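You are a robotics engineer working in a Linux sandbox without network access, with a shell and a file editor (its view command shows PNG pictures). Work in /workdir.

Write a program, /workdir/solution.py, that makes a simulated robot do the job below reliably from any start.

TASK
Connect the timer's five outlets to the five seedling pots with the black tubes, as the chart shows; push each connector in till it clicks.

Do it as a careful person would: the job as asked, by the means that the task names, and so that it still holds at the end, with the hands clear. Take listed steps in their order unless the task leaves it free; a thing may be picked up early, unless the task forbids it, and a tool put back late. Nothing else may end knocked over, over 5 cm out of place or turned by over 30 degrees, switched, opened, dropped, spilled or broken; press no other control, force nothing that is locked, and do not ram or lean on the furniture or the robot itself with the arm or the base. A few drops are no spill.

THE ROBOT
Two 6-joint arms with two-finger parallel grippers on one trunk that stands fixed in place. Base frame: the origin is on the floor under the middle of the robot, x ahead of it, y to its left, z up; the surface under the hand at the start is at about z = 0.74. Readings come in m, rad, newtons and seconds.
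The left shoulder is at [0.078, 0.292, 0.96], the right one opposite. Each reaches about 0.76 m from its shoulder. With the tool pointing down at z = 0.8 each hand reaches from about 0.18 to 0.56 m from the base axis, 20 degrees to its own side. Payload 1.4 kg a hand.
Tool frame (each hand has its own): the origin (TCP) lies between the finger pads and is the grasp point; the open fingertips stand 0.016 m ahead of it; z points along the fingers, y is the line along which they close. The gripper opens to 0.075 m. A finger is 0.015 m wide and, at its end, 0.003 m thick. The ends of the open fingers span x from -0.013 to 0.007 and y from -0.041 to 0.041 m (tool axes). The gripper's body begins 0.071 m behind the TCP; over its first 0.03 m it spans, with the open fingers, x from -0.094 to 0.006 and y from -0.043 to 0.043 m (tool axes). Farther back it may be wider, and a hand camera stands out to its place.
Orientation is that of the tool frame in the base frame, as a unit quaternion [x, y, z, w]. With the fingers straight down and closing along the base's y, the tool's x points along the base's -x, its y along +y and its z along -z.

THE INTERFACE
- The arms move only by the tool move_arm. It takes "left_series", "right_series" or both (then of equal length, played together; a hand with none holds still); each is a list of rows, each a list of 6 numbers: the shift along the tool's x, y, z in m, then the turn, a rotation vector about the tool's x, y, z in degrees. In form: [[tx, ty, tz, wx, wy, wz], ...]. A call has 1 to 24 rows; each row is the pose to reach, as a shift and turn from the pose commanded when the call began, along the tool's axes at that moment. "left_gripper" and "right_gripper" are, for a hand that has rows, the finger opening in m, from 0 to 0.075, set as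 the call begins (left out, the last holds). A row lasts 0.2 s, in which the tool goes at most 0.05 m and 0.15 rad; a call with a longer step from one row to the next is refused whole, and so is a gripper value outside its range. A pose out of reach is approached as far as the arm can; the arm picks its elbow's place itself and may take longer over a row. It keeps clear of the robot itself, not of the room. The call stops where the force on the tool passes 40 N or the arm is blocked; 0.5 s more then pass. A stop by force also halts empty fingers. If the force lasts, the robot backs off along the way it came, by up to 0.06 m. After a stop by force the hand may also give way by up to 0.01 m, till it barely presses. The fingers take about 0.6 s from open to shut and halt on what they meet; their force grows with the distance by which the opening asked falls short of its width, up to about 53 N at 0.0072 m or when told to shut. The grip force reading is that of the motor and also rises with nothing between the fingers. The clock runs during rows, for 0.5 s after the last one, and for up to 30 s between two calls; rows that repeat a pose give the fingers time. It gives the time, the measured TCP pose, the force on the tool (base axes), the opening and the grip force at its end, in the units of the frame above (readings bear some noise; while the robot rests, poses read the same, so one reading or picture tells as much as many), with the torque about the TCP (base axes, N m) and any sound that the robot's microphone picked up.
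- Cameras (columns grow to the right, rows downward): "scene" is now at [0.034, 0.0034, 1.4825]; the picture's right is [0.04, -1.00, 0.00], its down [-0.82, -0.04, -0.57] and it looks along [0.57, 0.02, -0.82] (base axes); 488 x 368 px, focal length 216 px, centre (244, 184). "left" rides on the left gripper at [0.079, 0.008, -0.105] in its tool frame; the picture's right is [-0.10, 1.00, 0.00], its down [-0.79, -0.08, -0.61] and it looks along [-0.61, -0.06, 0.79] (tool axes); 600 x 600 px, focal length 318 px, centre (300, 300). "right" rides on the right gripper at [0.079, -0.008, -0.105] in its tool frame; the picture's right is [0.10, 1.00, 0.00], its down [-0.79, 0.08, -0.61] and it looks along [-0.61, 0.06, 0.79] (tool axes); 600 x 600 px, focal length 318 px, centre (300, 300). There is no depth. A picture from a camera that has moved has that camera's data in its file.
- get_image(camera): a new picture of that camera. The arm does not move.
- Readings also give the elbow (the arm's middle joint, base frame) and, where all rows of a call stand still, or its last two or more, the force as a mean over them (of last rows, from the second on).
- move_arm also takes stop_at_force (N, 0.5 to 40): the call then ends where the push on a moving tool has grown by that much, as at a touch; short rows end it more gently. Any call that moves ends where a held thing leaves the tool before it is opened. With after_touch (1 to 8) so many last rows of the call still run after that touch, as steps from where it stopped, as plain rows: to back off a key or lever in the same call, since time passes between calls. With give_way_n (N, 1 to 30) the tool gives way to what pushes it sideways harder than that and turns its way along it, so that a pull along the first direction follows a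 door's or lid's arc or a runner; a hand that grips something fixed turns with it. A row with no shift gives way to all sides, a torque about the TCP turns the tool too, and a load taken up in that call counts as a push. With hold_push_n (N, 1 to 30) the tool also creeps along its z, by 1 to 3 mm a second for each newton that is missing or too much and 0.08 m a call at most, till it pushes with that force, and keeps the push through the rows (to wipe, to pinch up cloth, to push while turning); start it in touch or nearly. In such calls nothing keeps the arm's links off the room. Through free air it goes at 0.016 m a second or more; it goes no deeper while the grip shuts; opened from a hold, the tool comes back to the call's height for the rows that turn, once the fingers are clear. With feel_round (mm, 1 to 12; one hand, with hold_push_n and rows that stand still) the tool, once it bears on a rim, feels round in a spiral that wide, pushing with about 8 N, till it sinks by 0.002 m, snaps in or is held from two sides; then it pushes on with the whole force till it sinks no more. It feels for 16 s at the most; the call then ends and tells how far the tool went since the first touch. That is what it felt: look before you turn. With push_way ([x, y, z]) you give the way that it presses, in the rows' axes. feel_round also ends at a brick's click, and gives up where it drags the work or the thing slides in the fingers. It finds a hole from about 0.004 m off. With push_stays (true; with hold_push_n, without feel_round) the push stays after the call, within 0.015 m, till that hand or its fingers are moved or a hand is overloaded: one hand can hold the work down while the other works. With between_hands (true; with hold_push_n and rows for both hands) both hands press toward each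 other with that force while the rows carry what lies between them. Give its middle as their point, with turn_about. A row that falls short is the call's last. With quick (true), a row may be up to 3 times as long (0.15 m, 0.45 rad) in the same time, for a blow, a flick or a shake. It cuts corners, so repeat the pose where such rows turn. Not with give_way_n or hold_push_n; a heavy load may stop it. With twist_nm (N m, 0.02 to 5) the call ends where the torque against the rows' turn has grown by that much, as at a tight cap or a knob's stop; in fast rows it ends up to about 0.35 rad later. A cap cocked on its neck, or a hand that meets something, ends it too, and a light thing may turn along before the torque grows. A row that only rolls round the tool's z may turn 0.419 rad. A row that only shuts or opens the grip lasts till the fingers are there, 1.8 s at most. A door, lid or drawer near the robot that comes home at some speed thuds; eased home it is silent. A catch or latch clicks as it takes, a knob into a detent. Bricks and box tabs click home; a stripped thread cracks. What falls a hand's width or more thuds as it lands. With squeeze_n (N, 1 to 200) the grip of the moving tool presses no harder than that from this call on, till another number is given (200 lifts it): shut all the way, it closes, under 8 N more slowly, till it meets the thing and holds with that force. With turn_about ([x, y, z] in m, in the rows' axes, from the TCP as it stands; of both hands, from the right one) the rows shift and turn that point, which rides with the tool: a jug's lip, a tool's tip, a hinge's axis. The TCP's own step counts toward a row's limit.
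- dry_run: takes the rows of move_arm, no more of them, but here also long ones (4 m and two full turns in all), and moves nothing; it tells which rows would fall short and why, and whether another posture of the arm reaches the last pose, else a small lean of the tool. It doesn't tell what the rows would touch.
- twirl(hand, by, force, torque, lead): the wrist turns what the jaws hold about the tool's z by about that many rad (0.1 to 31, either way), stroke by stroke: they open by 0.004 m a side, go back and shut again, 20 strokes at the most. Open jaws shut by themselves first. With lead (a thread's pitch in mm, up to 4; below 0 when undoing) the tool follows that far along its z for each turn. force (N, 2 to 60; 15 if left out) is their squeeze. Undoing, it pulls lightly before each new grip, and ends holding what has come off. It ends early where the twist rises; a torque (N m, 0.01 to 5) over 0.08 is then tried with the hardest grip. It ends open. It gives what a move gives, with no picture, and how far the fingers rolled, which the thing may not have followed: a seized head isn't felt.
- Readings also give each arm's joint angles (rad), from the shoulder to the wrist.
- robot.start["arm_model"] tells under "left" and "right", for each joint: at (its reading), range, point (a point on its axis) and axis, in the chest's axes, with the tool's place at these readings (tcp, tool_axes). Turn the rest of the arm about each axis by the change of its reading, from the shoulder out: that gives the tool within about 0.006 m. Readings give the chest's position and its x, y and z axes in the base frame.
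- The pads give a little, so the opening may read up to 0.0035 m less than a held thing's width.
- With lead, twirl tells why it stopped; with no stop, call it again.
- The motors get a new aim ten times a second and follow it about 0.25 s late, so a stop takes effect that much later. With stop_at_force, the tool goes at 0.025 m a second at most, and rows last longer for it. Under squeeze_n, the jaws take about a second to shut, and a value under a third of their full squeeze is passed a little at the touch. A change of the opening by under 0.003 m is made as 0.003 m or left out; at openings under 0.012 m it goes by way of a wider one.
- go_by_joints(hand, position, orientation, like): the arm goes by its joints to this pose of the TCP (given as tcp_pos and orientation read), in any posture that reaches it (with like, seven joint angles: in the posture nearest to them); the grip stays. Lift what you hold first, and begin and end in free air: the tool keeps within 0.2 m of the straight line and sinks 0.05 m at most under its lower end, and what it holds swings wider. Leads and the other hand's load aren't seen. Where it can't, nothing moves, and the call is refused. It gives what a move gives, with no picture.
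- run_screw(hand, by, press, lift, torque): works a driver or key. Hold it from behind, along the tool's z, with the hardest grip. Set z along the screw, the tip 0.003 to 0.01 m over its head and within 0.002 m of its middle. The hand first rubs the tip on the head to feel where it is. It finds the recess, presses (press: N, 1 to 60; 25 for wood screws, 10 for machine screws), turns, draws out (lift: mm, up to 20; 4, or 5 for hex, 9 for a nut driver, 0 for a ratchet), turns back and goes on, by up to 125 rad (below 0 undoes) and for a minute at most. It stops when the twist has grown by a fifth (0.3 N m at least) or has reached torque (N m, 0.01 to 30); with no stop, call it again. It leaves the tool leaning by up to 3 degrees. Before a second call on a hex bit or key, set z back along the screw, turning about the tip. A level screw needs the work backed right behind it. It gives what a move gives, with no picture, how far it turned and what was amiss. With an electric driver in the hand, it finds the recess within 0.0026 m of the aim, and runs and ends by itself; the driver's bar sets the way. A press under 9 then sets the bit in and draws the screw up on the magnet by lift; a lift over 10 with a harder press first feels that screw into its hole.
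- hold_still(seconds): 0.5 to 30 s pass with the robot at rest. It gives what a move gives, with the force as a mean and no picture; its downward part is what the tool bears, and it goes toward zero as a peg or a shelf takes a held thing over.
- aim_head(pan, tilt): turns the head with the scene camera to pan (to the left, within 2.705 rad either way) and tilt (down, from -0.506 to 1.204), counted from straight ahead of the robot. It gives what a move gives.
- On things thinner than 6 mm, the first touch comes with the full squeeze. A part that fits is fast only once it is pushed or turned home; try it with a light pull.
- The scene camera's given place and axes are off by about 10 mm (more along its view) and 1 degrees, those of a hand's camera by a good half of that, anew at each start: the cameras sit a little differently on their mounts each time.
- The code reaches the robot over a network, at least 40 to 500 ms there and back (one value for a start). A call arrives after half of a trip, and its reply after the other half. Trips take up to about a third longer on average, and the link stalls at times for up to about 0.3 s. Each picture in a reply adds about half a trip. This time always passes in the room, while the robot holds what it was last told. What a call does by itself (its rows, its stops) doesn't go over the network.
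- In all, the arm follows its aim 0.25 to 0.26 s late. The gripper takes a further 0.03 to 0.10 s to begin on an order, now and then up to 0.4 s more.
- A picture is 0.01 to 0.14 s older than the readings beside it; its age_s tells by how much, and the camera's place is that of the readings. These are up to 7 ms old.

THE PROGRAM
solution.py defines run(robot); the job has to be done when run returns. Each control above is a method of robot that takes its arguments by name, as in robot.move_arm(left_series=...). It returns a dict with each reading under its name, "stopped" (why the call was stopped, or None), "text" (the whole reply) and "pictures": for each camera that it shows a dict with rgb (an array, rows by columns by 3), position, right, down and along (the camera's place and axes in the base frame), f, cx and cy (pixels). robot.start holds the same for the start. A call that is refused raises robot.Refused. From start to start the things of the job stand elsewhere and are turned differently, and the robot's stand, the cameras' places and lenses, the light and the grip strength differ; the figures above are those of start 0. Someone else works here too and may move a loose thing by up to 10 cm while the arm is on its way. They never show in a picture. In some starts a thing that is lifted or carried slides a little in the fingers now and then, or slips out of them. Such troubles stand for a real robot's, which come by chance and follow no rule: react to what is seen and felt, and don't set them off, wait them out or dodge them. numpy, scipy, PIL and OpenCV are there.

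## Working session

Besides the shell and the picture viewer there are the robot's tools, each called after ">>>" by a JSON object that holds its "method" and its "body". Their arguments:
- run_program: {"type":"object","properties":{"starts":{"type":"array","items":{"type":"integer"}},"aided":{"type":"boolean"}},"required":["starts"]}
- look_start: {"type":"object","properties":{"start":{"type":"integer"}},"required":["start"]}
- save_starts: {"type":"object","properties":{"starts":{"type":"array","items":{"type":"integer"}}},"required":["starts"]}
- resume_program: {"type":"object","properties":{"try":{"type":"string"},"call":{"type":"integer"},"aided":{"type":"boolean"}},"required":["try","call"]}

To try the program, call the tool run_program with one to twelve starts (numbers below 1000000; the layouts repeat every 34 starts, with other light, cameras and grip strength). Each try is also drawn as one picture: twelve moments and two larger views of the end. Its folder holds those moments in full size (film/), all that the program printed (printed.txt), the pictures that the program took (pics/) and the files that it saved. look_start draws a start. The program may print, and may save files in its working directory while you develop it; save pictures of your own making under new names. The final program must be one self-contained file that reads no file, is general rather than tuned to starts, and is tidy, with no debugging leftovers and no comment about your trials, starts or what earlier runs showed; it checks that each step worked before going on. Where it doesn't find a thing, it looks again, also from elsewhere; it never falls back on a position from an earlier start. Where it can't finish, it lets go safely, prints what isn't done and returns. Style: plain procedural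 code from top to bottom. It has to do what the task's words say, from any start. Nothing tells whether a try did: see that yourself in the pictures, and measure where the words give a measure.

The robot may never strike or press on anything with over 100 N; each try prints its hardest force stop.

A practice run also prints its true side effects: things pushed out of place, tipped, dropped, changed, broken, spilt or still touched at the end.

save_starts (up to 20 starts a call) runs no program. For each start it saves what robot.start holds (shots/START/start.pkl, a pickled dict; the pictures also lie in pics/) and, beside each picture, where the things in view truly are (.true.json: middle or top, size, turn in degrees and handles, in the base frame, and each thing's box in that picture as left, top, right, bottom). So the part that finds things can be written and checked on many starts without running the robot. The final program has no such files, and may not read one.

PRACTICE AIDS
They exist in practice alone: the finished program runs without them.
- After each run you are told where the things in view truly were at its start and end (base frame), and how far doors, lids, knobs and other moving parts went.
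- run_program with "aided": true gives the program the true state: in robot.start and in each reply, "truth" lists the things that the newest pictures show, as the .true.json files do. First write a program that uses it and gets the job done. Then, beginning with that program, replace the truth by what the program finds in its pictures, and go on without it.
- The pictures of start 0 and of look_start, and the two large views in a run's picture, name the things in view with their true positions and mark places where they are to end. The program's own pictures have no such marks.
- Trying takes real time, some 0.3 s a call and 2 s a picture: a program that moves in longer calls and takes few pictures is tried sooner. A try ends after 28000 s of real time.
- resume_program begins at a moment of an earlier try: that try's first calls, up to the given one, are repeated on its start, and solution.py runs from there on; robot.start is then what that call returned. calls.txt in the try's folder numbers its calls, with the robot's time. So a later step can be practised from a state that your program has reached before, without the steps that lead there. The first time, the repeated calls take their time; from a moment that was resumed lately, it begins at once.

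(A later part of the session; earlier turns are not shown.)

```bash
cd /workdir && cat dev/p/30_cal.py dev/p/60_setup.py
```

```text
# ---------------------------------------------------------------- pictures and calibration

def project(view, points):
    local = (np.asarray(points) - view.position) @ view.axes
    return local[..., :2] / np.maximum(local[..., 2:], 0.01) * view.f + view.centre


def rectify(view, image, origin, down, across, shape):
    """Resample a picture on a plane: row i and column j lie at origin + i * down + j * across."""
    i, j = np.indices(shape)[..., None]
    pixels = project(view, origin + i * down + j * across).astype(np.float32)
    return cv2.remap(image, pixels[..., 0], pixels[..., 1], cv2.INTER_LINEAR)


def new_view(picture):
    return SimpleNamespace(
        rgb=np.asarray(picture['rgb'], np.float32), f=picture['f'], centre=np.array([picture['cx'], picture['cy']]) - 0.5,
        position=np.array(picture['position']), axes=np.c_[picture['right'], picture['down'], picture['along']])


def placed(view, cal):
    """A hand camera's view at the pose that this calibration gives it."""
    c = cal[view.arm.part]
    tcp, tool, _ = calibrated(view.arm, cal, view.q)
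    return SimpleNamespace(**{**vars(view), 'tcp': tcp + tool @ view.fine, 'tool': tool,
                              'position': tcp + tool @ (view.mount + c[MOUNT_SHIFT]),
                              'axes': tool @ turn(c[MOUNT_TURN]) @ view.mount_axes})


def take_picture(job, side):
    reply = job.robot.get_image(camera=side)
    view = new_view(reply['pictures'][side])
    job.calls += 1  #D
    view.truth = reply.get('truth'); view.call = job.calls; view.opening = job.reading[side + '_opening']  #D
    view.arm, view.q = job.arms[side], joints(job, side)
    tcp, tool, _ = kinematics(view.arm, view.q)
    view.mount, view.mount_axes = (view.position - tcp) @ tool, tool.T @ view.axes
    view.fine = (job.reading[side + '_tcp_pos'] - tcp) @ tool
    if LOG: pickle.dump((SimpleNamespace(**{**vars(view), 'rgb': view.rgb.astype(np.uint8)}), job.cal, job.cov, {k: v for k, v in job.reading.items() if k not in ('pictures', 'truth', 'text')}), open('view%04d.pkl' % job.calls, 'wb'))  #D
    return view


def slopes(predict, cal, arm):
    value = predict(cal).ravel()
    jacobian = np.zeros((len(value), len(cal)))
    for k in [*range(4), *range(len(cal))[arm.part]]:
        jacobian[:, k] = (predict(cal + 1e-5 * np.eye(len(cal))[k]).ravel() - value) / 1e-5
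    return value, jacobian


def absorb(job, arm, predict, measured, noise):
    """Iterated Kalman update of the calibration with measured pixels."""
    cal = job.cal
    for _ in range(3):
        value, jacobian = slopes(predict, cal, arm)
        gain = np.linalg.solve(jacobian @ job.cov @ jacobian.T + noise ** 2 * np.eye(len(value)), jacobian @ job.cov).T
        cal = job.cal + gain @ (np.ravel(measured) - value + jacobian @ (cal - job.cal))
    cov = job.cov - gain @ jacobian @ job.cov
    job.cal, job.cov = cal, (cov + cov.T) / 2
    note('   absorbed', len(value) // 2, 'points, rms px', np.sqrt(np.mean((predict(cal).ravel() - np.ravel(measured)) ** 2)).round(2), 'local', mm(cal[arm.part][LOCAL]))  #D


def find_dots(job, view):
    """Pixels of dark dots in a light surround, of the holes' size, on the plane of the board's face."""
    step = 0.0005
    origin = on_board(job, [0, 0.36, 0.1])
    down, across = -UP * step, (on_board(job, -LEFT) - on_board(job, 0 * LEFT)) * step
    face = cv2.GaussianBlur(rectify(view, view.rgb[..., 0] + view.rgb[..., 2], origin, down, across, (340, 1620)), (0, 0), 1.2)
    i, j = np.indices((25, 25)) - 12
    radius = np.hypot(i, j)
    ring = cv2.erode(face, (np.abs(radius - 11) < 0.8).astype(np.uint8))
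    core = cv2.filter2D(face, -1, (radius < 4) / np.sum(radius < 4))
    contrast = (ring - core) / (ring + core + 20)
    dots = []
    for row, column in np.argwhere((contrast > 0.07) & (contrast == cv2.dilate(contrast, np.ones((15, 15))))):
        spot = np.array([column, row], float)
        for _ in range(4):
            patch = cv2.getRectSubPix(face, (25, 25), tuple(spot))
            weight = np.clip(0.8 * ring[row, column] + 0.2 * core[row, column] - patch, 0, None) * (radius < 10.5) + 1e-9
            spot += np.array([np.sum(weight * j), np.sum(weight * i)]) / weight.sum()
        dots.append(project(view, origin + spot[1] * down + spot[0] * across))
    return np.array(dots).reshape(-1, 2)


def match_dots(expected, spread, dots, candidates):
    """The likeliest pairing of holes with dots: each single pair is tried and extended greedily."""
    def likelihoods(mean, cov, pairs):
        scores = np.full((len(HOLES), len(dots)), -np.inf)
        for h in set(candidates) - set(pairs):
            block = cov[2 * h:2 * h + 2, 2 * h:2 * h + 2]
            miss = dots - mean[2 * h:2 * h + 2]
            distance = np.sum(miss @ np.linalg.inv(block) * miss, axis=1)
            scores[h] = np.where(distance < 20, 8 - 0.5 * distance - 0.5 * np.log(np.linalg.det(block)), -np.inf)
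        scores[:, list(pairs.values())] = -np.inf
        return scores

    best, best_total = {}, 3.0
    for h, d in np.argwhere(np.isfinite(likelihoods(expected, spread, {}))):
        mean, cov, pairs, total = expected, spread, {}, 0.0
        scores = likelihoods(mean, cov, pairs)
        while not pairs or scores[h, d] > 0:
            total, pairs[h], rows = total + scores[h, d], d, slice(2 * h, 2 * h + 2)
            gain = cov[:, rows] @ np.linalg.inv(cov[rows, rows])
            mean, cov = mean + gain @ (dots[d] - mean[rows]), cov - gain @ cov[rows]
            scores = likelihoods(mean, cov, pairs)
            h, d = np.unravel_index(scores.argmax(), scores.shape)
        if total > best_total:
            best, best_total = pairs, total
    return best


def register(job, view):
    """Refine the calibration on the free holes that a picture shows. Returns the placed view, with their pixels."""
    local = np.arange(len(job.cal))[view.arm.part][LOCAL]
    job.cal, job.cov = job.cal.copy(), job.cov.copy()
    job.cal[local], job.cov[local], job.cov[:, local] = 0, 0, 0
    job.cov[local, local] = ARM_SPREAD[LOCAL] ** 2 * (9 if abs(view.q[1:4].sum() - WRIST_HANGS) < 0.12 else 1)

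    def predict(cal):
        return project(placed(view, cal), on_board(job, HOLES, cal[:4]))

    expected, jacobian = slopes(predict, job.cal, view.arm)
    candidates = [h for h in range(len(HOLES)) if h not in job.plugged and np.abs(expected[2 * h:2 * h + 2] - 300).max() < 380]
    dots = find_dots(job, placed(view, job.cal))
    pairs = match_dots(expected, jacobian @ job.cov @ jacobian.T + np.eye(len(expected)), dots, candidates)
    note('   holes', view.arm.side, 'call', view.call, sorted(map(int, pairs)), 'of', len(dots), 'dots')  #D
    if pairs:
        absorb(job, view.arm, lambda cal: predict(cal)[list(pairs)], dots[list(pairs.values())], 0.4)
    view = placed(view, job.cal)
    view.holes = {h: dots[d] for h, d in pairs.items()}
    return view


def find_fingertips(views):
    """Pixels of the two open fingertips: the gripper is what stays dark in all of a hand's pictures."""
    light = np.max([cv2.GaussianBlur(view.rgb.max(2), (0, 0), 0.6) for view in views], axis=0)
    level = 0.5 * (np.median(light[480:580, 240:360]) + np.percentile(light[160:300, 130:470], 30))
    dark = cv2.resize(light, None, fx=4, fy=4, interpolation=cv2.INTER_CUBIC) < level
    labels = cv2.connectedComponents(cv2.morphologyEx(dark.astype(np.uint8), cv2.MORPH_OPEN, np.ones((7, 7))))[1]
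    gripper = labels == np.bincount(labels[1900:2300, 960:1440].ravel())[1:].argmax() + 1
    tips = []
    for columns in (slice(0, 1200), slice(1200, 2400)):
        rows, across = np.nonzero(gripper[:, columns])
        end = rows < rows.min() + 10
        tips.append([(across[end].mean() + columns.start + 0.5) / 4 - 0.5, rows.min() / 4 - 0.5])
    return np.array(tips)


def calibrate_mount(job, views):
    tips = FINGERTIP + np.outer([-0.5, 0.5], LEFT) * (job.reading[views[0].arm.side + '_opening'] + 0.0032)

    def predict(cal):
        view = placed(views[-1], cal)
        return project(view, view.tcp + tips @ view.tool.T)

    found = find_fingertips(views)
    note('   tips', found.ravel(), predict(job.cal).ravel())  #D
    if np.abs(found - predict(job.cal)).max() > 110 or abs(np.diff(found - predict(job.cal), axis=0)[0, 1]) > 8:
        return False
    absorb(job, views[0].arm, predict, found, 0.5)
    return True


def find_board(job):
    """The rough place of outlet 3, from the green timer in the head camera's picture."""
    for pan, tilt in ((0.0, 0.95), (0.4, 0.85), (-0.4, 0.85), (0.0, 0.7)):
        job.reading = job.robot.aim_head(pan=pan, tilt=tilt)
        view = new_view(job.robot.get_image(camera='scene')['pictures']['scene'])
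        job.calls += 2  #D
        origin, step = np.array([0.85, 0.6, TABLE_Z + 0.06]), 0.004
        top = rectify(view, view.rgb, origin, -FORWARD * step, -LEFT * step, (160, 300))
        green = np.clip(((top[..., 1] - top[..., [0, 2]].max(2)) / (top.sum(2) + 30) - 0.04) / 0.05, 0, 1)
        score = cv2.blur(green, (48, 22)) - 1.3 * (cv2.blur(green, (72, 36)) - 0.407 * cv2.blur(green, (48, 22)))
        row, column = np.unravel_index(score.argmax(), score.shape)
        note('board score', score.max(), origin[0] - row * step - 0.02, origin[1] - column * step)  #D
        if score.max() > 0.4:
            return np.array([origin[0] - row * step - 0.02, origin[1] - column * step, TABLE_Z + OUTLET_HEIGHT, 0.0])
    raise GiveUp('the timer was not found')


# ---------------------------------------------------------------- getting to know the place

def look_from(job, side, place, yaw, tilt):
    """Take a picture with the hand at a place given as (x, y from outlet 3, height over the floor)."""
    position = np.r_[on_board(job, [place[0], place[1], 0])[:2], place[2]]
    move(job, {side: transit(job, side, position, tool_axes(yaw, tilt), 0.0)}, WIDE, rest=1)
    return register(job, take_picture(job, side))


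def calibrate_hand(job, side):
    """Look at the board from several sides. Returns the views."""
    out, views = OUTWARD[side], []
    for shift in (0.0, -0.03, 0.02):
        for x, y, z, yaw, tilt in ((-0.16, 0.13, 0.92, 0, 25), (-0.12, 0.0, 0.87, -10, 36),
                                   (-0.12, 0.14, 0.87, 35, 30), (-0.11, 0.25, 0.86, -15, 36), (-0.08, 0.08, 1.04, -10, 55)):
            views.append(look_from(job, side, (x + shift, (y + shift) * out, z - shift), yaw * out, tilt))
        if sum(len(view.holes) >= 3 for view in views) >= 3 and calibrate_mount(job, views):
            return views
    raise GiveUp('the %s camera could not be calibrated on the board' % side)


def overhead(job, side):
    position = on_board(job, [-0.23, 0.24 * OUTWARD[side], 0])
    return transit(job, side, np.array([max(position[0], 0.23), position[1], 1.02]), tool_axes(0, 12), 0.92)


def new_job(robot):
    return SimpleNamespace(
        robot=robot, reading=robot.start, heard='', arms={side: new_arm(robot.start, side) for side in SIDES},
        calls=0,  #D
        cal=np.zeros(4 + 2 * len(ARM_SPREAD)), cov=np.diag(np.r_[BOARD_SPREAD, ARM_SPREAD, ARM_SPREAD] ** 2),
        plugged=set(), failures=[], free=[], above={}, hands=[])
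```

```bash
cd /workdir && cat dev/p/40_see.py dev/p/70_plan.py
```

```text
# ---------------------------------------------------------------- seeing connectors

def classify(view):
    """Adds for each pixel its share of orange, how lit it is, and its weight: a dark one may be a tube in front."""
    rgb = view.rgb / view.arm.gray
    orange = (rgb[..., 0] - rgb[..., 2]) / 1.24
    total = rgb[..., 2] + 0.64 * orange
    view.orange = np.clip(orange / np.maximum(total, 0.6), 0, 1).astype(np.float32)
    view.lit = np.clip((total - 0.35) / 0.35, 0, 1).astype(np.float32)
    view.weight, view.bare = np.maximum(view.lit, 0.4), view.lit * (1 - view.orange)
    return view


def connector_axes(yaw, pitch=0.0):
    return Rotation.from_euler('ZY', [yaw, -pitch], degrees=True).as_matrix()


def silhouette(view, centre, axes, pixels):
    """Signed distance of pixels from a connector's outline."""
    angles = np.radians(np.arange(0, 360, 60))
    distance = np.inf
    for rings in (BODY, NIPPLE):
        points = np.array([[station, radius * np.cos(a), radius * np.sin(a)] for station, radius in rings for a in angles])
        corners = project(view, centre + points @ axes.T)
        corners = corners[cv2.convexHull(corners.astype(np.float32), returnPoints=False)[:, 0]]
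        normals = (np.roll(corners, -1, 0) - corners)[:, ::-1] * [1, -1]
        normals /= np.linalg.norm(normals, axis=1)[:, None] + 1e-9
        distance = np.minimum(distance, (pixels @ normals.T - np.sum(normals * corners, axis=1)).max(1))
    return distance


def fit_connector(view, centre, axes, spread):
    """Fit the outline to the picture. spread: how far it may shift along (m) and turn about (rad) its own axes."""
    middle = project(view, centre)
    scale = view.f / max(np.linalg.norm(centre - view.position), 0.08)
    low, high = np.clip([middle - 0.05 * scale, middle + 0.05 * scale], 0, 599).astype(int)
    pixels = np.mgrid[low[0]:high[0] + 1, low[1]:high[1] + 1].reshape(2, -1).T
    pixels = pixels[silhouette(view, centre, axes, pixels) < 0.009 * scale + 2]
    orange, weight = view.orange[pixels[:, 1], pixels[:, 0]], view.weight[pixels[:, 1], pixels[:, 0]]

    def pose(p):
        return centre + axes @ (p * spread)[:3], axes @ turn([0, *(p * spread)[4:]]) @ turn(p[3] * spread[3] * FORWARD)

    def misfit(p):
        return np.r_[(0.5 - 0.5 * np.tanh(silhouette(view, *pose(p), pixels) / 1.1) - orange) * weight, p]

    best = least_squares(misfit, np.full(6, 1e-3), method='lm', xtol=1e-3, ftol=1e-3, max_nfev=140)
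    centre, axes = pose(best.x)
    distance = silhouette(view, centre, axes, pixels)
    inside, border = distance < 0, (distance > 0.7) & (distance < 0.7 + 0.003 * scale)
    return SimpleNamespace(
        centre=centre, axes=axes, yaw=np.degrees(np.arctan2(axes[1, 0], axes[0, 0])), pixels=pixels[distance < 1],
        misfit=best.cost - 0.5 * np.sum((orange * weight) ** 2), score=np.sum(weight * (2 * orange - 1) * inside) / max(inside.sum(), 150e-6 * scale ** 2),
        spill=np.sum((weight * orange)[border]) / max(border.sum(), 1), distance=view.f / scale, side=view.arm.side)


def find_root(view, centre, axes):
    """Where the black tube leaves a held connector's tail, as (y, z) from where it is expected, and how clearly."""
    step, corner = 0.0002, np.array([-0.023, 0.008, 0.013])
    tint = view.rgb @ ([1, 0, -1] / view.arm.gray).astype(np.float32)
    tail = rectify(view, tint, centre + axes @ corner, -step * axes[:, 2], -step * axes[:, 1], (131, 81))
    i, j = np.indices((61, 61)) - 30
    radius = step * np.hypot(i, j)
    arch, core = (i < 0.3 * np.abs(j)) & (np.abs(radius - 0.004) < 0.0008), radius < 0.0026
    outer, inner = (cv2.filter2D(tail, -1, mask / mask.sum())[15:-15, 20:-20] for mask in (arch, core))
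    score = (outer - inner) / (np.abs(outer) + np.abs(inner) + 0.1)
    row, column = np.unravel_index(score.argmax(), score.shape)
    return corner[1:] - step * np.array([column + 20, row + 15]), score.max()


def sample(view, image, connector, stations, offsets):
    """The mean of a picture over a grid of places along and beside a connector."""
    points = np.array([[s, o, -0.002] for s in stations for o in offsets])
    pixels = np.clip(project(view, connector.centre + points @ connector.axes.T).round(), 0, 599).astype(int)
    return image[pixels[:, 1], pixels[:, 0]].mean()


def orange_bars(view, origin, shape, step=0.0015):
    """Places and directions of connector-sized orange bars on the table, the clearest first."""
    top = rectify(view, view.weight * (2 * view.orange - 1), origin, -FORWARD * step, -LEFT * step, shape)
    grid = -step * (np.moveaxis(np.indices((31, 31)), 0, 2) - 15)
    scores = []
    for yaw in range(0, 180, 15):
        along, across = np.abs(grid @ heading(yaw)[:2]), np.abs(grid @ heading(yaw + 90)[:2])
        body, flanks = (along < 0.014) & (across < 0.0055), (along < 0.014) & (np.abs(across - 0.0115) < 0.0025)
        scores.append(cv2.filter2D(top, -1, body / body.sum() - 0.3 * flanks / flanks.sum()))
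    best = np.max(scores, axis=0)
    peaks = sorted(np.argwhere((best > 0.4) & (best == cv2.dilate(best, np.ones((9, 9))))), key=lambda peak: -best[tuple(peak)])
    return [(origin - step * np.array([i, j, 0]), 15 * np.argmax([s[i, j] for s in scores])) for i, j in peaks]


def find_connectors(job, view, near=None):
    """The connectors that lie free in front of the board, or only those within a few centimetres of a place."""
    classify(view)
    origin, shape = (job.cal[:2] + [0.15, 0.68], (400, 860)) if near is None else (near[:2] + 0.075, (100, 100))
    for h in job.plugged:
        ends = project(view, on_board(job, HOLES[h] + [[0.004, 0, 0], [-0.03, 0, 0]])).round().astype(int)
        width = 0.02 * view.f / np.linalg.norm(on_board(job, HOLES[h]) - view.position)
        cv2.line(view.weight, tuple(map(int, ends[0])), tuple(map(int, ends[1])), 0, int(width) + 2)
    found = []
    for _ in range(2):
        for centre, yaw in orange_bars(view, np.r_[origin, LYING_Z], shape):
            x, y, _ = from_board(job, centre)
            column, row = np.clip(project(view, centre).round(), 0, 599).astype(int)
            if (x > -0.002 and -0.4 < y < 0.31) or view.weight[row, column] == 0:
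                continue
            fits = [fit_connector(view, centre + shift * heading(way), connector_axes(way), [0.01, 0.01, 0.005, 0, 0.12, 0.4])
                    for way in (yaw, yaw + 180) for shift in (-0.002, 0.008)]
            fit = max(fits, key=lambda f: f.score - 2 * f.spill - 0.2 * sample(view, view.lit, f, [-0.022, -0.025, -0.028], [0]))
            if fit.score > 0.35:
                sight = fit.centre - view.position
                fit.centre = fit.centre + sight * max(LYING_Z - fit.centre[2], 0) / sight[2]
                fit.clutter = fit.spill + 1 - sample(view, view.lit, fit, np.linspace(-0.012, 0.012, 7), [-0.017, -0.012, 0, 0.012, 0.017])
                view.weight[fit.pixels[:, 1], fit.pixels[:, 0]] = 0
                found.append(fit)
    return found


def merge(sightings):
    """One entry for each connector, from the nearer and clearer view."""
    merged = []
    for new in sorted(sightings, key=lambda c: c.distance / c.score):
        if all(old.side == new.side or np.linalg.norm((old.centre - new.centre)[:2]) > 0.025 for old in merged):
            merged.append(new)
    return merged


# ---------------------------------------------------------------- choosing what to do

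def collides(job, position, axes, opening, margin=0.004):
    """Whether the gripper at this pose would touch the table, the board or a connector that is plugged in."""
    fingers = [[x, side * (opening / 2 + thickness), z] for z, front, thickness in FINGER for x in (0.006, front) for side in (-1, 1)]
    x, y, z = from_board(job, position + np.vstack([fingers, HAND]) @ axes.T).T
    top = np.where((np.abs(y + 0.045) < 0.355) & (x > -margin), np.where(x > 0.015, 0.105, 0.046), -1.0)
    for hole in HOLES[list(job.plugged)]:
        top = np.where((x > -0.05) & (np.abs(y - hole[1]) < 0.012), np.maximum(top, hole[2] + 0.01), top)
    return np.any(z < top) or np.any(z[len(fingers):] < 0.012 - OUTLET_HEIGHT)


def reaches(job, side, position, axes):
    return solve(job, side, position, axes)[1] < 0.002


def grasp_pose(connector, grasp):
    """The fingertips stand on the table beside the connector, a little behind its middle."""
    yaw = connector.yaw + grasp.twist
    axes = tool_axes(yaw, grasp.tilt, grasp.lean)
    drop = 0.0062 - 0.006 * abs(np.sin(np.radians(grasp.lean)))
    return connector.centre - 0.006 * heading(connector.yaw) - drop * UP - axes @ FINGERTIP, axes


def find_grasp(job, connector, sides, styles):
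    """The best of these ways of taking hold that one of the hands can make."""
    options = []
    for side in sides:
        awkward = np.clip(-OUTWARD[side] * (connector.centre[1] / 0.3 + 0.5 * heading(connector.yaw)[1]), -0.3, 2)
        for cost, twist, tilt, lean in styles:
            failed = sum(1.0 + 1.5 * (tried == (side, twist, tilt, lean)) for place, tried in job.failures
                         if np.linalg.norm(place - connector.centre) < 0.02 and tried[0] == side)
            opening = 0.026 + 0.0002 * abs(wrap(2 * twist) / 2) - 0.0001 * abs(lean)
            options.append(SimpleNamespace(side=side, twist=twist, tilt=tilt, lean=lean, opening=opening, cost=cost + awkward + failed))
    for grasp in sorted(options, key=lambda option: option.cost):
        position, axes = grasp_pose(connector, grasp)
        if not collides(job, position, axes, grasp.opening) and reaches(job, grasp.side, position, axes):
            return grasp
    return None


def hands_for(job, hole):
    position, axes = on_board(job, HOLES[hole] + [-0.025, 0, 0.01]), tool_axes(np.degrees(job.cal[3]), TILT)
    return [side for side in SIDES if reaches(job, side, position, axes)]


def choose_first_end(job, line):
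    """A connector near the board and clear of others, and the socket of the line that lies on its side."""
    options = []
    for hole, other in (line, line[::-1]):
        for connector in job.free:
            side = 'left' if heading(connector.yaw)[1] > 0 else 'right'
            if side in job.hands[hole]:
                grasp = find_grasp(job, connector, [side], FIRM_GRASPS)
                crossed = (HOLES[hole, 1] - HOLES[other, 1]) * OUTWARD[side] < 0
                troubles = sum(np.linalg.norm(place - connector.centre) < 0.05 for place, _ in job.failures)
                cost = (-10 * from_board(job, connector.centre)[0] + 4 * connector.clutter + 4 * crossed + 0.7 * (hole > other)
                        + (0.4 * grasp.cost if grasp else 1.2) + troubles)
                options.append((cost, connector, hole, grasp))
    if not options:
        return (job.free[0], line[0], None) if job.free else (None, None, None)
    return min(options, key=lambda option: option[0])[1:]


def choose_spot(job, side, connector, pose, hole, anchor):
    """A clear place, within the tube's length, where the held connector can be laid for a hand that reaches the hole."""
    (tcp, tool), spots = pose, []
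    for x, y, yaw in itertools.product((-0.08, -0.12, -0.16, -0.2), np.arange(-0.36, 0.45, 0.03), (*range(-90, 91, 30), None)):
        yaw = connector.yaw if yaw is None else yaw
        spot = SimpleNamespace(centre=np.r_[on_board(job, [x, y, 0])[:2], LYING_Z], yaw=yaw, axes=connector_axes(yaw))
        shift, view = spot.centre - connector.centre, job.above['left' if y > 0 else 'right']
        if anchor is None or np.linalg.norm(spot.centre - 0.1 * heading(yaw) - anchor) < 0.33:
            clutter = 1 - sample(view, view.bare, spot, np.linspace(-0.03, 0.035, 9), np.linspace(-0.025, 0.025, 9))
            visits = sum(np.linalg.norm(spot.centre - place) < 0.05 for place, _ in job.failures)
            spot.cost = (8 * np.linalg.norm(shift) - 6 * min(0, shift @ heading(connector.yaw)) + 8 * clutter + visits
                         + abs(wrap(yaw - connector.yaw)) / 50)
            spots.append(spot)
    fallback = None
    for spot in sorted(spots, key=lambda spot: spot.cost)[:250]:
        swing = turn(UP * np.radians(spot.yaw - connector.yaw))
        position, axes = spot.centre + swing @ (tcp - connector.centre), swing @ tool
        if not collides(job, position, axes, 0.03) and reaches(job, side, position, axes):
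            fallback = fallback or (spot, position, axes)
            if find_grasp(job, spot, job.hands[hole], FIRM_GRASPS[:3]):
                return spot, position, axes
    return fallback or (connector, tcp, tool)


def follow(job, before, mate, anchor):
    """The connectors now seen that may be the mate, the likeliest first; the others are taken to stay in place."""
    ranked = []
    for candidate in [None] + [c for c in job.free if np.linalg.norm(c.centre - anchor) < 0.52]:
        rest = [c for c in job.free if c is not candidate]
        steps = np.array([difference(old, new) for old in before for new in rest]).reshape(len(before), len(rest))
        costs = np.minimum(np.log1p((steps / 0.006) ** 2) - 8, 0)
        own = 0.6 * np.log1p((difference(mate, candidate) / 0.02) ** 2) - 6.5 if candidate else 0
        ranked.append((costs[linear_sum_assignment(costs)].sum() + own, candidate))
    ranked.sort(key=lambda entry: entry[0])
    note('   follow', [(round(cost - ranked[0][0], 1), c and describe(job, c)) for cost, c in ranked[:3]])  #D
    return [candidate for cost, candidate in ranked if cost < ranked[0][0] + 1.5]
```

```bash
cd /workdir && cat dev/p/80_act.py dev/p/90_main.py; cat dev/build.py; cat dev/lg.sh
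```

```text
# ---------------------------------------------------------------- handling connectors

def holding(job, side):
    return job.reading[side + '_opening'] > 0.009


def make_room(job, side, place):
    """Move the other hand outward if it is over the place where this hand is to work."""
    other = OTHER[side]
    position, axes = hand_pose(job, other)
    short = 0.24 - (position[1] - place[1]) * OUTWARD[other]
    if short > 0.02:
        move(job, {other: [(position + short * OUTWARD[other] * LEFT, axes)]})


def survey(job):
    """Look down on the table with both hands."""
    move(job, {side: overhead(job, side) for side in SIDES}, WIDE, rest=1)
    job.above = {side: register(job, take_picture(job, side)) for side in SIDES}
    for side, view in job.above.items():
        corner = on_board(job, [-0.02, 0.15 + 0.24 * OUTWARD[side], LYING_Z - job.cal[2]])
        table = rectify(view, view.rgb, corner, -0.004 * FORWARD, -0.004 * LEFT, (60, 75))
        if table.any(2).mean() > 0.3:
            view.arm.gray = np.median(table[table.any(2)], axis=0)
    job.free = merge([c for view in job.above.values() for c in find_connectors(job, view)])
    note('SURVEY', len(job.free), 'plugged', job.plugged, [describe(job, c) for c in job.free])  #D


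def pick(job, connector, grasp):
    """Close in on a connector with the hand's camera and shut the fingers on it. Returns it as last seen, or None."""
    side, target = grasp.side, connector
    note('PICK', describe(job, connector), vars(grasp))  #D
    make_room(job, side, connector.centre)
    for _ in range(3):
        position, axes = grasp_pose(connector, grasp)
        if collides(job, position, axes, grasp.opening, 0.001):
            return None
        move(job, {side: transit(job, side, position + 0.075 * UP, axes)}, grasp.opening, rest=1)
        sightings = find_connectors(job, register(job, take_picture(job, side)), connector.centre)
        sightings = [c for c in sightings if min(job.free, key=lambda old: difference(old, c)) is target]
        seen = min(sightings, key=lambda c: difference(c, connector), default=None)
        note('   hover', seen and (describe(job, seen), mm(seen.centre - connector.centre), round(seen.score, 2)))  #D
        if seen is None or difference(seen, connector) > 0.045:
            return None
        settled, connector = difference(seen, connector) < 0.015, seen
        if settled:
            break
    position, axes = grasp_pose(connector, grasp)
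    if np.linalg.norm(hand_pose(job, side)[0] - position - 0.075 * UP) > 0.03:
        return None
    move(job, {side: [(position + 0.025 * UP, axes)]}, speed=0.02, free=False)
    press = np.clip(connector.centre[2] - LYING_Z, 0, 0.003)
    for height in (0.016, 0.009, 0.003, -0.002 - press):
        steer(job, side, position + height * UP, axes)
        note('    down', height, mm((hand_pose(job, side)[0] - position) @ connector_axes(connector.yaw)))  #D
    opening = set_grip(job, side, 0.0)
    note('   grip', opening, 'at', mm((hand_pose(job, side)[0] - position) @ connector_axes(connector.yaw)))  #D
    return connector if holding(job, side) else None


def held_point(view, ahead):
    """The nipple's tip in the tool frame, or None if the connector does not sit well enough to be pushed home.

    ahead tells how much farther than usual it was taken to stand out of the fingers.
    """
    position, axes = grasp_pose(SimpleNamespace(centre=np.zeros(3), yaw=0.0), SimpleNamespace(twist=0, tilt=TILT, lean=0))
    centre = ahead * FORWARD - position
    (aside, above), score = find_root(view, view.tcp + view.tool @ (centre @ axes), view.tool @ axes.T)
    note('   held ahead', mm(ahead), 'aside', mm(aside), 'above', mm(above), 'score', round(score, 2), 'call', view.call)  #D
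    if score < 0.45 or abs(aside) > 0.002 or not -0.0045 < above < 0.003 or abs(ahead) > 0.006:
        return None
    return (centre + [NOSE, 0, above]) @ axes


def tug(job, side, connector, steps):
    """Pull the held end away along its tube till the other hand sees one other connector follow. Returns that one."""
    watcher = OTHER[side]
    view = register(job, take_picture(job, watcher))
    still = find_connectors(job, view)
    job.free = [c for c in job.free if difference(c, connector) > 0.012 and all(difference(c, s) > 0.02 for s in still)]
    position, axes = hand_pose(job, side)
    for _ in range(steps):
        ahead = position + 0.045 * heading(connector.yaw)
        ahead[0] = np.clip(ahead[0], 0.2, on_board(job, [-0.07, 0, 0])[0])
        position = ahead if solve(job, side, ahead, axes)[1] < 0.01 else position + 0.09 * UP
        if position[2] > 1.1 or not move(job, {side: [(position, axes)]}, speed=0.02, rest=1) or not holding(job, side):
            return None
        last, view = view, register(job, take_picture(job, watcher))
        seen = [c for c in find_connectors(job, view) if np.linalg.norm((c.centre - position)[:2]) > 0.08]
        movers = [c for c in seen if last.orange[c.pixels[:, 1], c.pixels[:, 0]].mean() < 0.45]
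        note('   tug', [(describe(job, c), round(np.linalg.norm(c.centre - position), 3)) for c in movers], len(seen))  #D
        if len(movers) == 1 and 0.36 < np.linalg.norm(movers[0].centre - position) < 0.53:
            job.free = merge(seen + job.free)
            return movers[0]
    return None


def let_go(job, side, opening=0.03):
    set_grip(job, side, opening)
    position, axes = hand_pose(job, side)
    away = -0.025 if from_board(job, position)[0] > -0.05 else 0.0
    move(job, {side: [(position + [away, 0, 0.035], axes), (position + [away, 0, 0.07], axes)]}, speed=0.025, free=False)


def lay_down(job, side, lying, pose, hole, anchor):
    """Lay the connector, which the hand took at this pose, on a clear spot. Returns the spot."""
    spot, position, axes = choose_spot(job, side, lying, pose, hole, anchor)
    note('   lay down at', describe(job, spot))  #D
    make_room(job, side, position)
    here, here_axes = hand_pose(job, side)
    height = max(here[2], 0.83 if np.linalg.norm(position - here) > 0.08 else 0.78)
    clear = min(here[0], on_board(job, [-0.06, 0, 0])[0])
    move(job, {side: [(np.r_[here[:2], max(here[2], 0.78)], here_axes), (np.r_[clear, here[1], height], here_axes),
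                      (np.r_[position[:2], height], axes), (position + 0.001 * UP, axes)]}, speed=0.025, free=False)
    let_go(job, side)
    return spot


def push_home(job, side, tip, hole, face, full=True):
    """Raise the push step by step, rocking the connector, till it clicks. Returns whether it did, and its depth."""
    def nose():
        tcp, tool = hand_pose(job, side)
        return from_board(job, tcp + tool @ tip) - HOLES[hole]

    arm, start, lever = job.arms[side], nose(), hand_pose(job, side)[1] @ tip
    base, jacobian = arm.command, kinematics(arm, joints(job, side))[2]
    jacobian[:3] += np.cross(jacobian[3:].T, lever).T
    way = turn(UP * job.cal[3])[:, 0]
    rocking = [np.linalg.solve(jacobian, job.rock * np.array([0, 0, 0, 0, np.cos(a), np.sin(a)])) for a in np.arange(6) * np.pi / 3]
    job.log['push'] = []  #D
    for force in (4, 8, 14, 18, 22, 26):
        pushing = base + np.linalg.solve(jacobian, np.r_[0.0006 * force * way, 0, 0, 0]) + force * way @ jacobian[:3] / STIFFNESS
        done, now = play(job, {side: [pushing + rock for rock in rocking if force > 8 and job.rock] + [pushing]}, speed=0.03), nose()
        depth = now[0] - FLEX * force if force <= 8 else depth
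        ang = np.degrees(turn_vector(hand_pose(job, side)[1] @ tool_axes(np.degrees(job.cal[3]), TILT).T)).round(1)  #D
        note('   push', force, mm(now), 'depth', mm(now[0] - FLEX * force), 'ang', ang, job.reading[side + '_wrist_force'], job.heard, job.reading[side + '_opening'])  #D
        job.log['push'].append([force, *mm(now), *ang, int(done), int('snap' in job.heard)])  #D
        if 'snap' in job.heard or not done or np.linalg.norm((now - start)[1:]) > 0.004 + 0.0003 * force:
            break
        if force >= 8 and (depth < face + 0.002 or not full) or now[0] - FLEX * force > 0.018:
            break
    clicked, loaded = 'snap' in job.heard, joints(job, side)
    if done:
        play(job, {side: [loaded - np.linalg.solve(jacobian, np.r_[FLEX * force * way, 0, 0, 0]) - arm.lag.mean(0)]})
    return clicked, depth


def insert(job, side, ahead, tip, hole):
    """Carry the held connector to a hole and push it in. Returns whether it clicked."""
    def pose(*offset):
        axes = tool_axes(np.degrees(job.cal[3]), TILT)
        return on_board(job, HOLES[hole] + offset) - axes @ tip, axes

    note('INSERT', side, hole)  #D
    make_room(job, side, pose(0, 0, 0)[0])
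    here, here_axes = hand_pose(job, side)
    height = max(0.86, here[2])
    route = [(np.r_[min(here[0], pose(-0.06, 0, 0)[0][0]), here[1], height], here_axes), pose(-0.06, 0, 0.85 - job.cal[2] - HOLES[hole, 2])]
    for beside in np.array([0.021, -0.021, 0.03]) * OUTWARD[side]:
        if not move(job, {side: route + [pose(-0.025, beside, 0.013)]}, speed=0.03, rest=1) or not holding(job, side):
            return False
        route, view = [], register(job, take_picture(job, side))
        if hole in view.holes:
            break
    else:
        return False
    tip, depths = held_point(view, ahead), []
    if tip is None:
        return False
    rng = np.random.default_rng(job.calls); job.rock = 0.05 * rng.integers(2)  #D
    extra = [np.zeros(2)] + list(rng.uniform(-0.0028, 0.0028, (5, 2)))  #D
    for n, (y, z) in enumerate(extra + list(SEARCH)):
        if not move(job, {side: [pose(x, y, z - SIGHT * x) for x in (-0.022, -0.012)]}, speed=0.02, free=False) or not holding(job, side):
            return False
        job.log = dict(side=side, hole=hole, n=n, aim=list(mm([y, z])), rock=job.rock, steps=[], call=job.calls)  #D
        for x in (-0.009, -0.006, -0.003, 0.0, 0.003):
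            steer(job, side, *pose(x, y, z - SIGHT * x))
            tcp, tool = hand_pose(job, side); job.log['steps'].append(list(mm(from_board(job, tcp + tool @ tip) - HOLES[hole])))  #D
        note('   poke', job.log['aim'], np.array(job.log['steps']).ravel())  #D
        clicked, depth = push_home(job, side, tip, hole, min(depths + [0.002]) if depths else -0.001, n >= len(extra))
        depths.append(depth)
        import json; print(json.dumps(job.log, default=float), file=open('pokes.txt', 'a'))  #D
        if clicked:
            return True
    return False


# ---------------------------------------------------------------- the job

def handle(job, connector, hole, grasp, anchor, steps):
    """Plug a connector in or, failing that, lay it in a better place.

    With steps, it is tugged first. Returns whether it clicked, its other end if that was seen, and where it went.
    """
    firm = grasp is not None
    grasp = grasp or find_grasp(job, connector, SIDES, ANY_GRASPS)
    if grasp is None:
        job.failures.append((connector.centre, ('', 0, 0, 0)))
        return False, None, connector
    side, lying, mate = grasp.side, pick(job, connector, grasp), None
    if lying is not None:
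        tcp, tool = pose = hand_pose(job, side)
        if firm:
            move(job, {side: [(tcp + 0.025 * UP, tool)]}, speed=0.02, free=False, rest=1)
            ahead = (grasp_pose(lying, grasp)[0] - tcp) @ heading(lying.yaw)
            tip = held_point(placed(take_picture(job, side), job.cal), ahead)
            if tip is not None and job.reading[side + '_opening'] < 0.0138:
                mate = tug(job, side, lying, steps) if steps else None
                if holding(job, side) and (mate is None) == (anchor is not None) and insert(job, side, ahead, tip, hole):
                    job.plugged.add(hole)
                    let_go(job, side, 0.025)
                    return True, mate, None
    job.failures.append((connector.centre, (side, grasp.twist, grasp.tilt, grasp.lean)))
    if lying is not None and holding(job, side):
        return False, mate, lay_down(job, side, lying, pose, hole, anchor)
    dropped = SimpleNamespace(centre=hand_pose(job, side)[0], yaw=connector.yaw)
    let_go(job, side)
    return False, mate, connector if lying is None else dropped


def connect(job, line):
    """Join the two holes of a line with one tube."""
    for _ in range(12):
        connector, hole, grasp = choose_first_end(job, line)
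        if connector is None:
            survey(job)
            continue
        clicked, mate, _ = handle(job, connector, hole, grasp, None, 7)
        others = [c for c in job.free if c is not mate]
        survey(job)
        if clicked:
            break
    else:
        raise GiveUp('no tube could be plugged in for outlet %d' % (line[0] + 1))
    anchor, hole = on_board(job, HOLES[hole]), sum(line) - hole
    for _ in range(14):
        candidates = [c for c in follow(job, others, mate, anchor) if c is not None]
        if not candidates:
            survey(job)
            continue
        mate = candidates[0]
        others = [c for c in job.free if c is not mate]
        clicked, _, mate = handle(job, mate, hole, find_grasp(job, mate, job.hands[hole], FIRM_GRASPS), anchor, 0)
        survey(job)
        if clicked:
            return
    raise GiveUp('the second end of the tube of outlet %d could not be plugged in' % (line[0] + 1))


def run(robot):
    job = new_job(robot)
    try:
        move(job, {side: parking(job, side) for side in SIDES}, WIDE)
        job.cal[:4] = find_board(job)
        views = []
        for side in SIDES:
            views += calibrate_hand(job, side)
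            move(job, {side: parking(job, side)})
        lines = [(3, 6), (0, 7), (2, 8), (1, 5), (4, 9)]
        job.hands = [hands_for(job, hole) for hole in range(len(HOLES))]
        survey(job)
        for line in lines[:MAXLINES]:
            connect(job, line)
        print('All five lines are connected.')
    except GiveUp as reason:
        print('Not done:', reason)
    except Exception:  #D
        note(traceback.format_exc()); print(traceback.format_exc()[-600:])  #D
    move(job, {side: parking(job, side) for side in SIDES}, WIDE)
MAXLINES = 2; MAXTIME = 560  #D
import sys,glob,re
def source(final=False,extra=None):
    parts=sorted(glob.glob('/workdir/dev/p/[0-9]*.py'))
    s=''.join(open(p).read() for p in parts)
    if final: s=''.join(l for l in s.splitlines(True) if not l.rstrip().endswith('#D'))
    if extra: s+='\n\n'+open(extra).read()
    return s
def load():
    import types
    m=types.ModuleType('sol'); exec(compile(source(),'sol','exec'),m.__dict__); return m
if __name__=='__main__':
    a=sys.argv[1:]
    s=source('final' in a,next((x for x in a if x.endswith('.py')),None)); compile(s,'solution.py','exec')
    open('/workdir/solution.py','w').write(s); print(len(s.splitlines()),'lines')
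#!/bin/bash
# usage: lg.sh rundir
grep -v -E "^   (moved|holes|absorbed|tips)" /workdir/runs/$1/log.txt | sed -e 's/np.float64//g; s/array//g; s/namespace//g; s/  */ /g' | cut -c1-${2:-230}
```

```bash
cd /workdir && ls runs | tail -40 | tr '\n' ' '; echo; for d in runs/016* runs/017* runs/018*; do echo -n "$d: "; grep SURVEY $d/log.txt | tail -1 | cut -c1-60; done; ls runs/018_start0 | head -30 | tr '\n' ' '; ls runs/018_start0/film
```

```text
006_start0 007_start0 008_start0 009_start0 010_start0 011_start0 012_start0 013_start0 014_start10 014_start33 015_start0 015_start12 015_start13 015_start19 015_start2 015_start21 015_start23 015_start24 015_start26 015_start27 015_start31 015_start7 016_start0 016_start2 016_start23 017_start0 017_start2 017_start23 018_start0 018_start1 018_start11 018_start16 018_start18 018_start20 018_start3 018_start4 018_start5 018_start6 018_start8 018_start9 
runs/016_start0: SURVEY 10 plugged set() ['(-160 353 1 y96 c0.08)', '(-169 -1
runs/016_start2: SURVEY 10 plugged set() ['(-154 335 3 y92 c0.31)', '(-180 -1
runs/016_start23: SURVEY 10 plugged set() ['(-209 231 -1 y73 c0.06)', '(-128 1
runs/017_start0: SURVEY 6 plugged {0, 3, 6, 7} ['(-175 -248 0 y-73 c0.07)', '
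runs/017_start2: SURVEY 7 plugged {0, 3, 6} ['(-153 -244 2 y-86 c0.08)', '(-1
runs/017_start23: SURVEY 8 plugged {0, 3, 6} ['(-152 -203 4 y-94 c0.21)', '(-1
runs/018_start0: SURVEY 6 plugged {0, 3, 6, 7} ['(-165 214 0 y85 c0.08)', '(-
runs/018_start1: SURVEY 9 plugged {3} ['(-156 184 1 y90 c0.07)', '(-230 217 0
runs/018_start11: SURVEY 6 plugged {0, 3, 6, 7} ['(-152 170 1 y81 c0.09)', '(-
runs/018_start16: SURVEY 9 plugged {3} ['(-140 -228 1 y-98 c0.09)', '(-200 -28
runs/018_start18: SURVEY 7 plugged {0, 3, 6} ['(-165 289 1 y90 c0.10)', '(-168
runs/018_start20: SURVEY 9 plugged {3} ['(-158 256 2 y94 c0.10)', '(-141 -212 
runs/018_start3: SURVEY 8 plugged {3, 6} ['(-145 -190 3 y-103 c0.26)', '(-193
runs/018_start4: SURVEY 12 plugged {3} ['(-167 289 4 y93 c0.11)', '(-149 171 
runs/018_start5: SURVEY 7 plugged {0, 3, 6} ['(-224 285 1 y89 c0.06)', '(-223
runs/018_start6: SURVEY 6 plugged {0, 3, 6, 7} ['(-195 -245 1 y-98 c0.07)', '
runs/018_start8: SURVEY 9 plugged {3} ['(-251 214 3 y142 c0.26)', '(-76 303 1
runs/018_start9: SURVEY 9 plugged {3} ['(-150 209 1 y89 c0.08)', '(-178 -296 
calls.txt film film.png log.txt pics pokes.txt printed.txt solution.py view0005.pkl view0007.pkl view0009.pkl view0011.pkl view0013.pkl view0016.pkl view0018.pkl view0020.pkl view0022.pkl view0024.pkl view0027.pkl view0028.pkl view0030.pkl view0038.pkl view0039.pkl view0041.pkl view0043.pkl view0045.pkl view0140.pkl view0141.pkl view0143.pkl view0151.pkl 00_0s.png
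01_21s.png
02_56s.png
03_80s.png
04_103s.png
05_129s.png
06_170s.png
07_213s.png
08_263s.png
09_324s.png
10_427s.png
11_518s.png
```

```bash
cd /workdir && python3 -c "
from PIL import Image
import glob
ims=[Image.open(sorted(glob.glob(f'runs/{r}/film/*.png'))[-1]).convert('RGB') for r in ('018_start0','018_start11','018_start6','017_start0')]
print(ims[0].size)
w,h=ims[0].size
s=Image.new('RGB',(2*w,2*h))
for i,im in enumerate(ims): s.paste(im,((i%2)*w,(i//2)*h))
s.thumbnail((1500,1500)); s.save('tmp/a.png')
"; cat dev/draw.py
```

```text
(640, 400)
import sys,pickle,numpy as np,cv2
sys.path.insert(0,'/workdir/dev'); import build; S=build.load()
from types import SimpleNamespace as NS
from PIL import Image
def outline(v,fits,box=None,k=4,roll=0,label=True):
    x0,y0,x1,y1=box or (0,0,600,600)
    im=cv2.resize(np.clip(v.rgb,0,255).astype(np.uint8)[y0:y1,x0:x1],None,fx=k,fy=k,interpolation=cv2.INTER_CUBIC)
    a=np.radians(roll+np.arange(0,360,60))
    for f in fits:
        for rings in (S.BODY,S.NIPPLE):
            p=np.array([[s,r*np.cos(t),r*np.sin(t)] for s,r in rings for t in a])
            c=(S.project(v,f.centre+p@f.axes.T)-[x0,y0]+0.5)*k-0.5
            cv2.polylines(im,[(cv2.convexHull(c.astype(np.float32))*16).astype(np.int32)],True,(0,255,255),1,cv2.LINE_AA,4)
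    return np.ascontiguousarray(im[::-1,::-1])
def around(v,p,r):
    c=np.clip(S.project(v,p).round().astype(int),r,600-r); return (c[0]-r,c[1]-r,c[0]+r,c[1]+r)
def sheet(ims,cols,path='/workdir/tmp/a.png'):
    h=max(i.shape[0] for i in ims); w=max(i.shape[1] for i in ims); rows=-(-len(ims)//cols)
    out=np.zeros((rows*h,cols*w,3),np.uint8)
    for n,i in enumerate(ims): out[n//cols*h:n//cols*h+i.shape[0],n%cols*w:n%cols*w+i.shape[1]]=i
    Image.fromarray(out).save(path)
```

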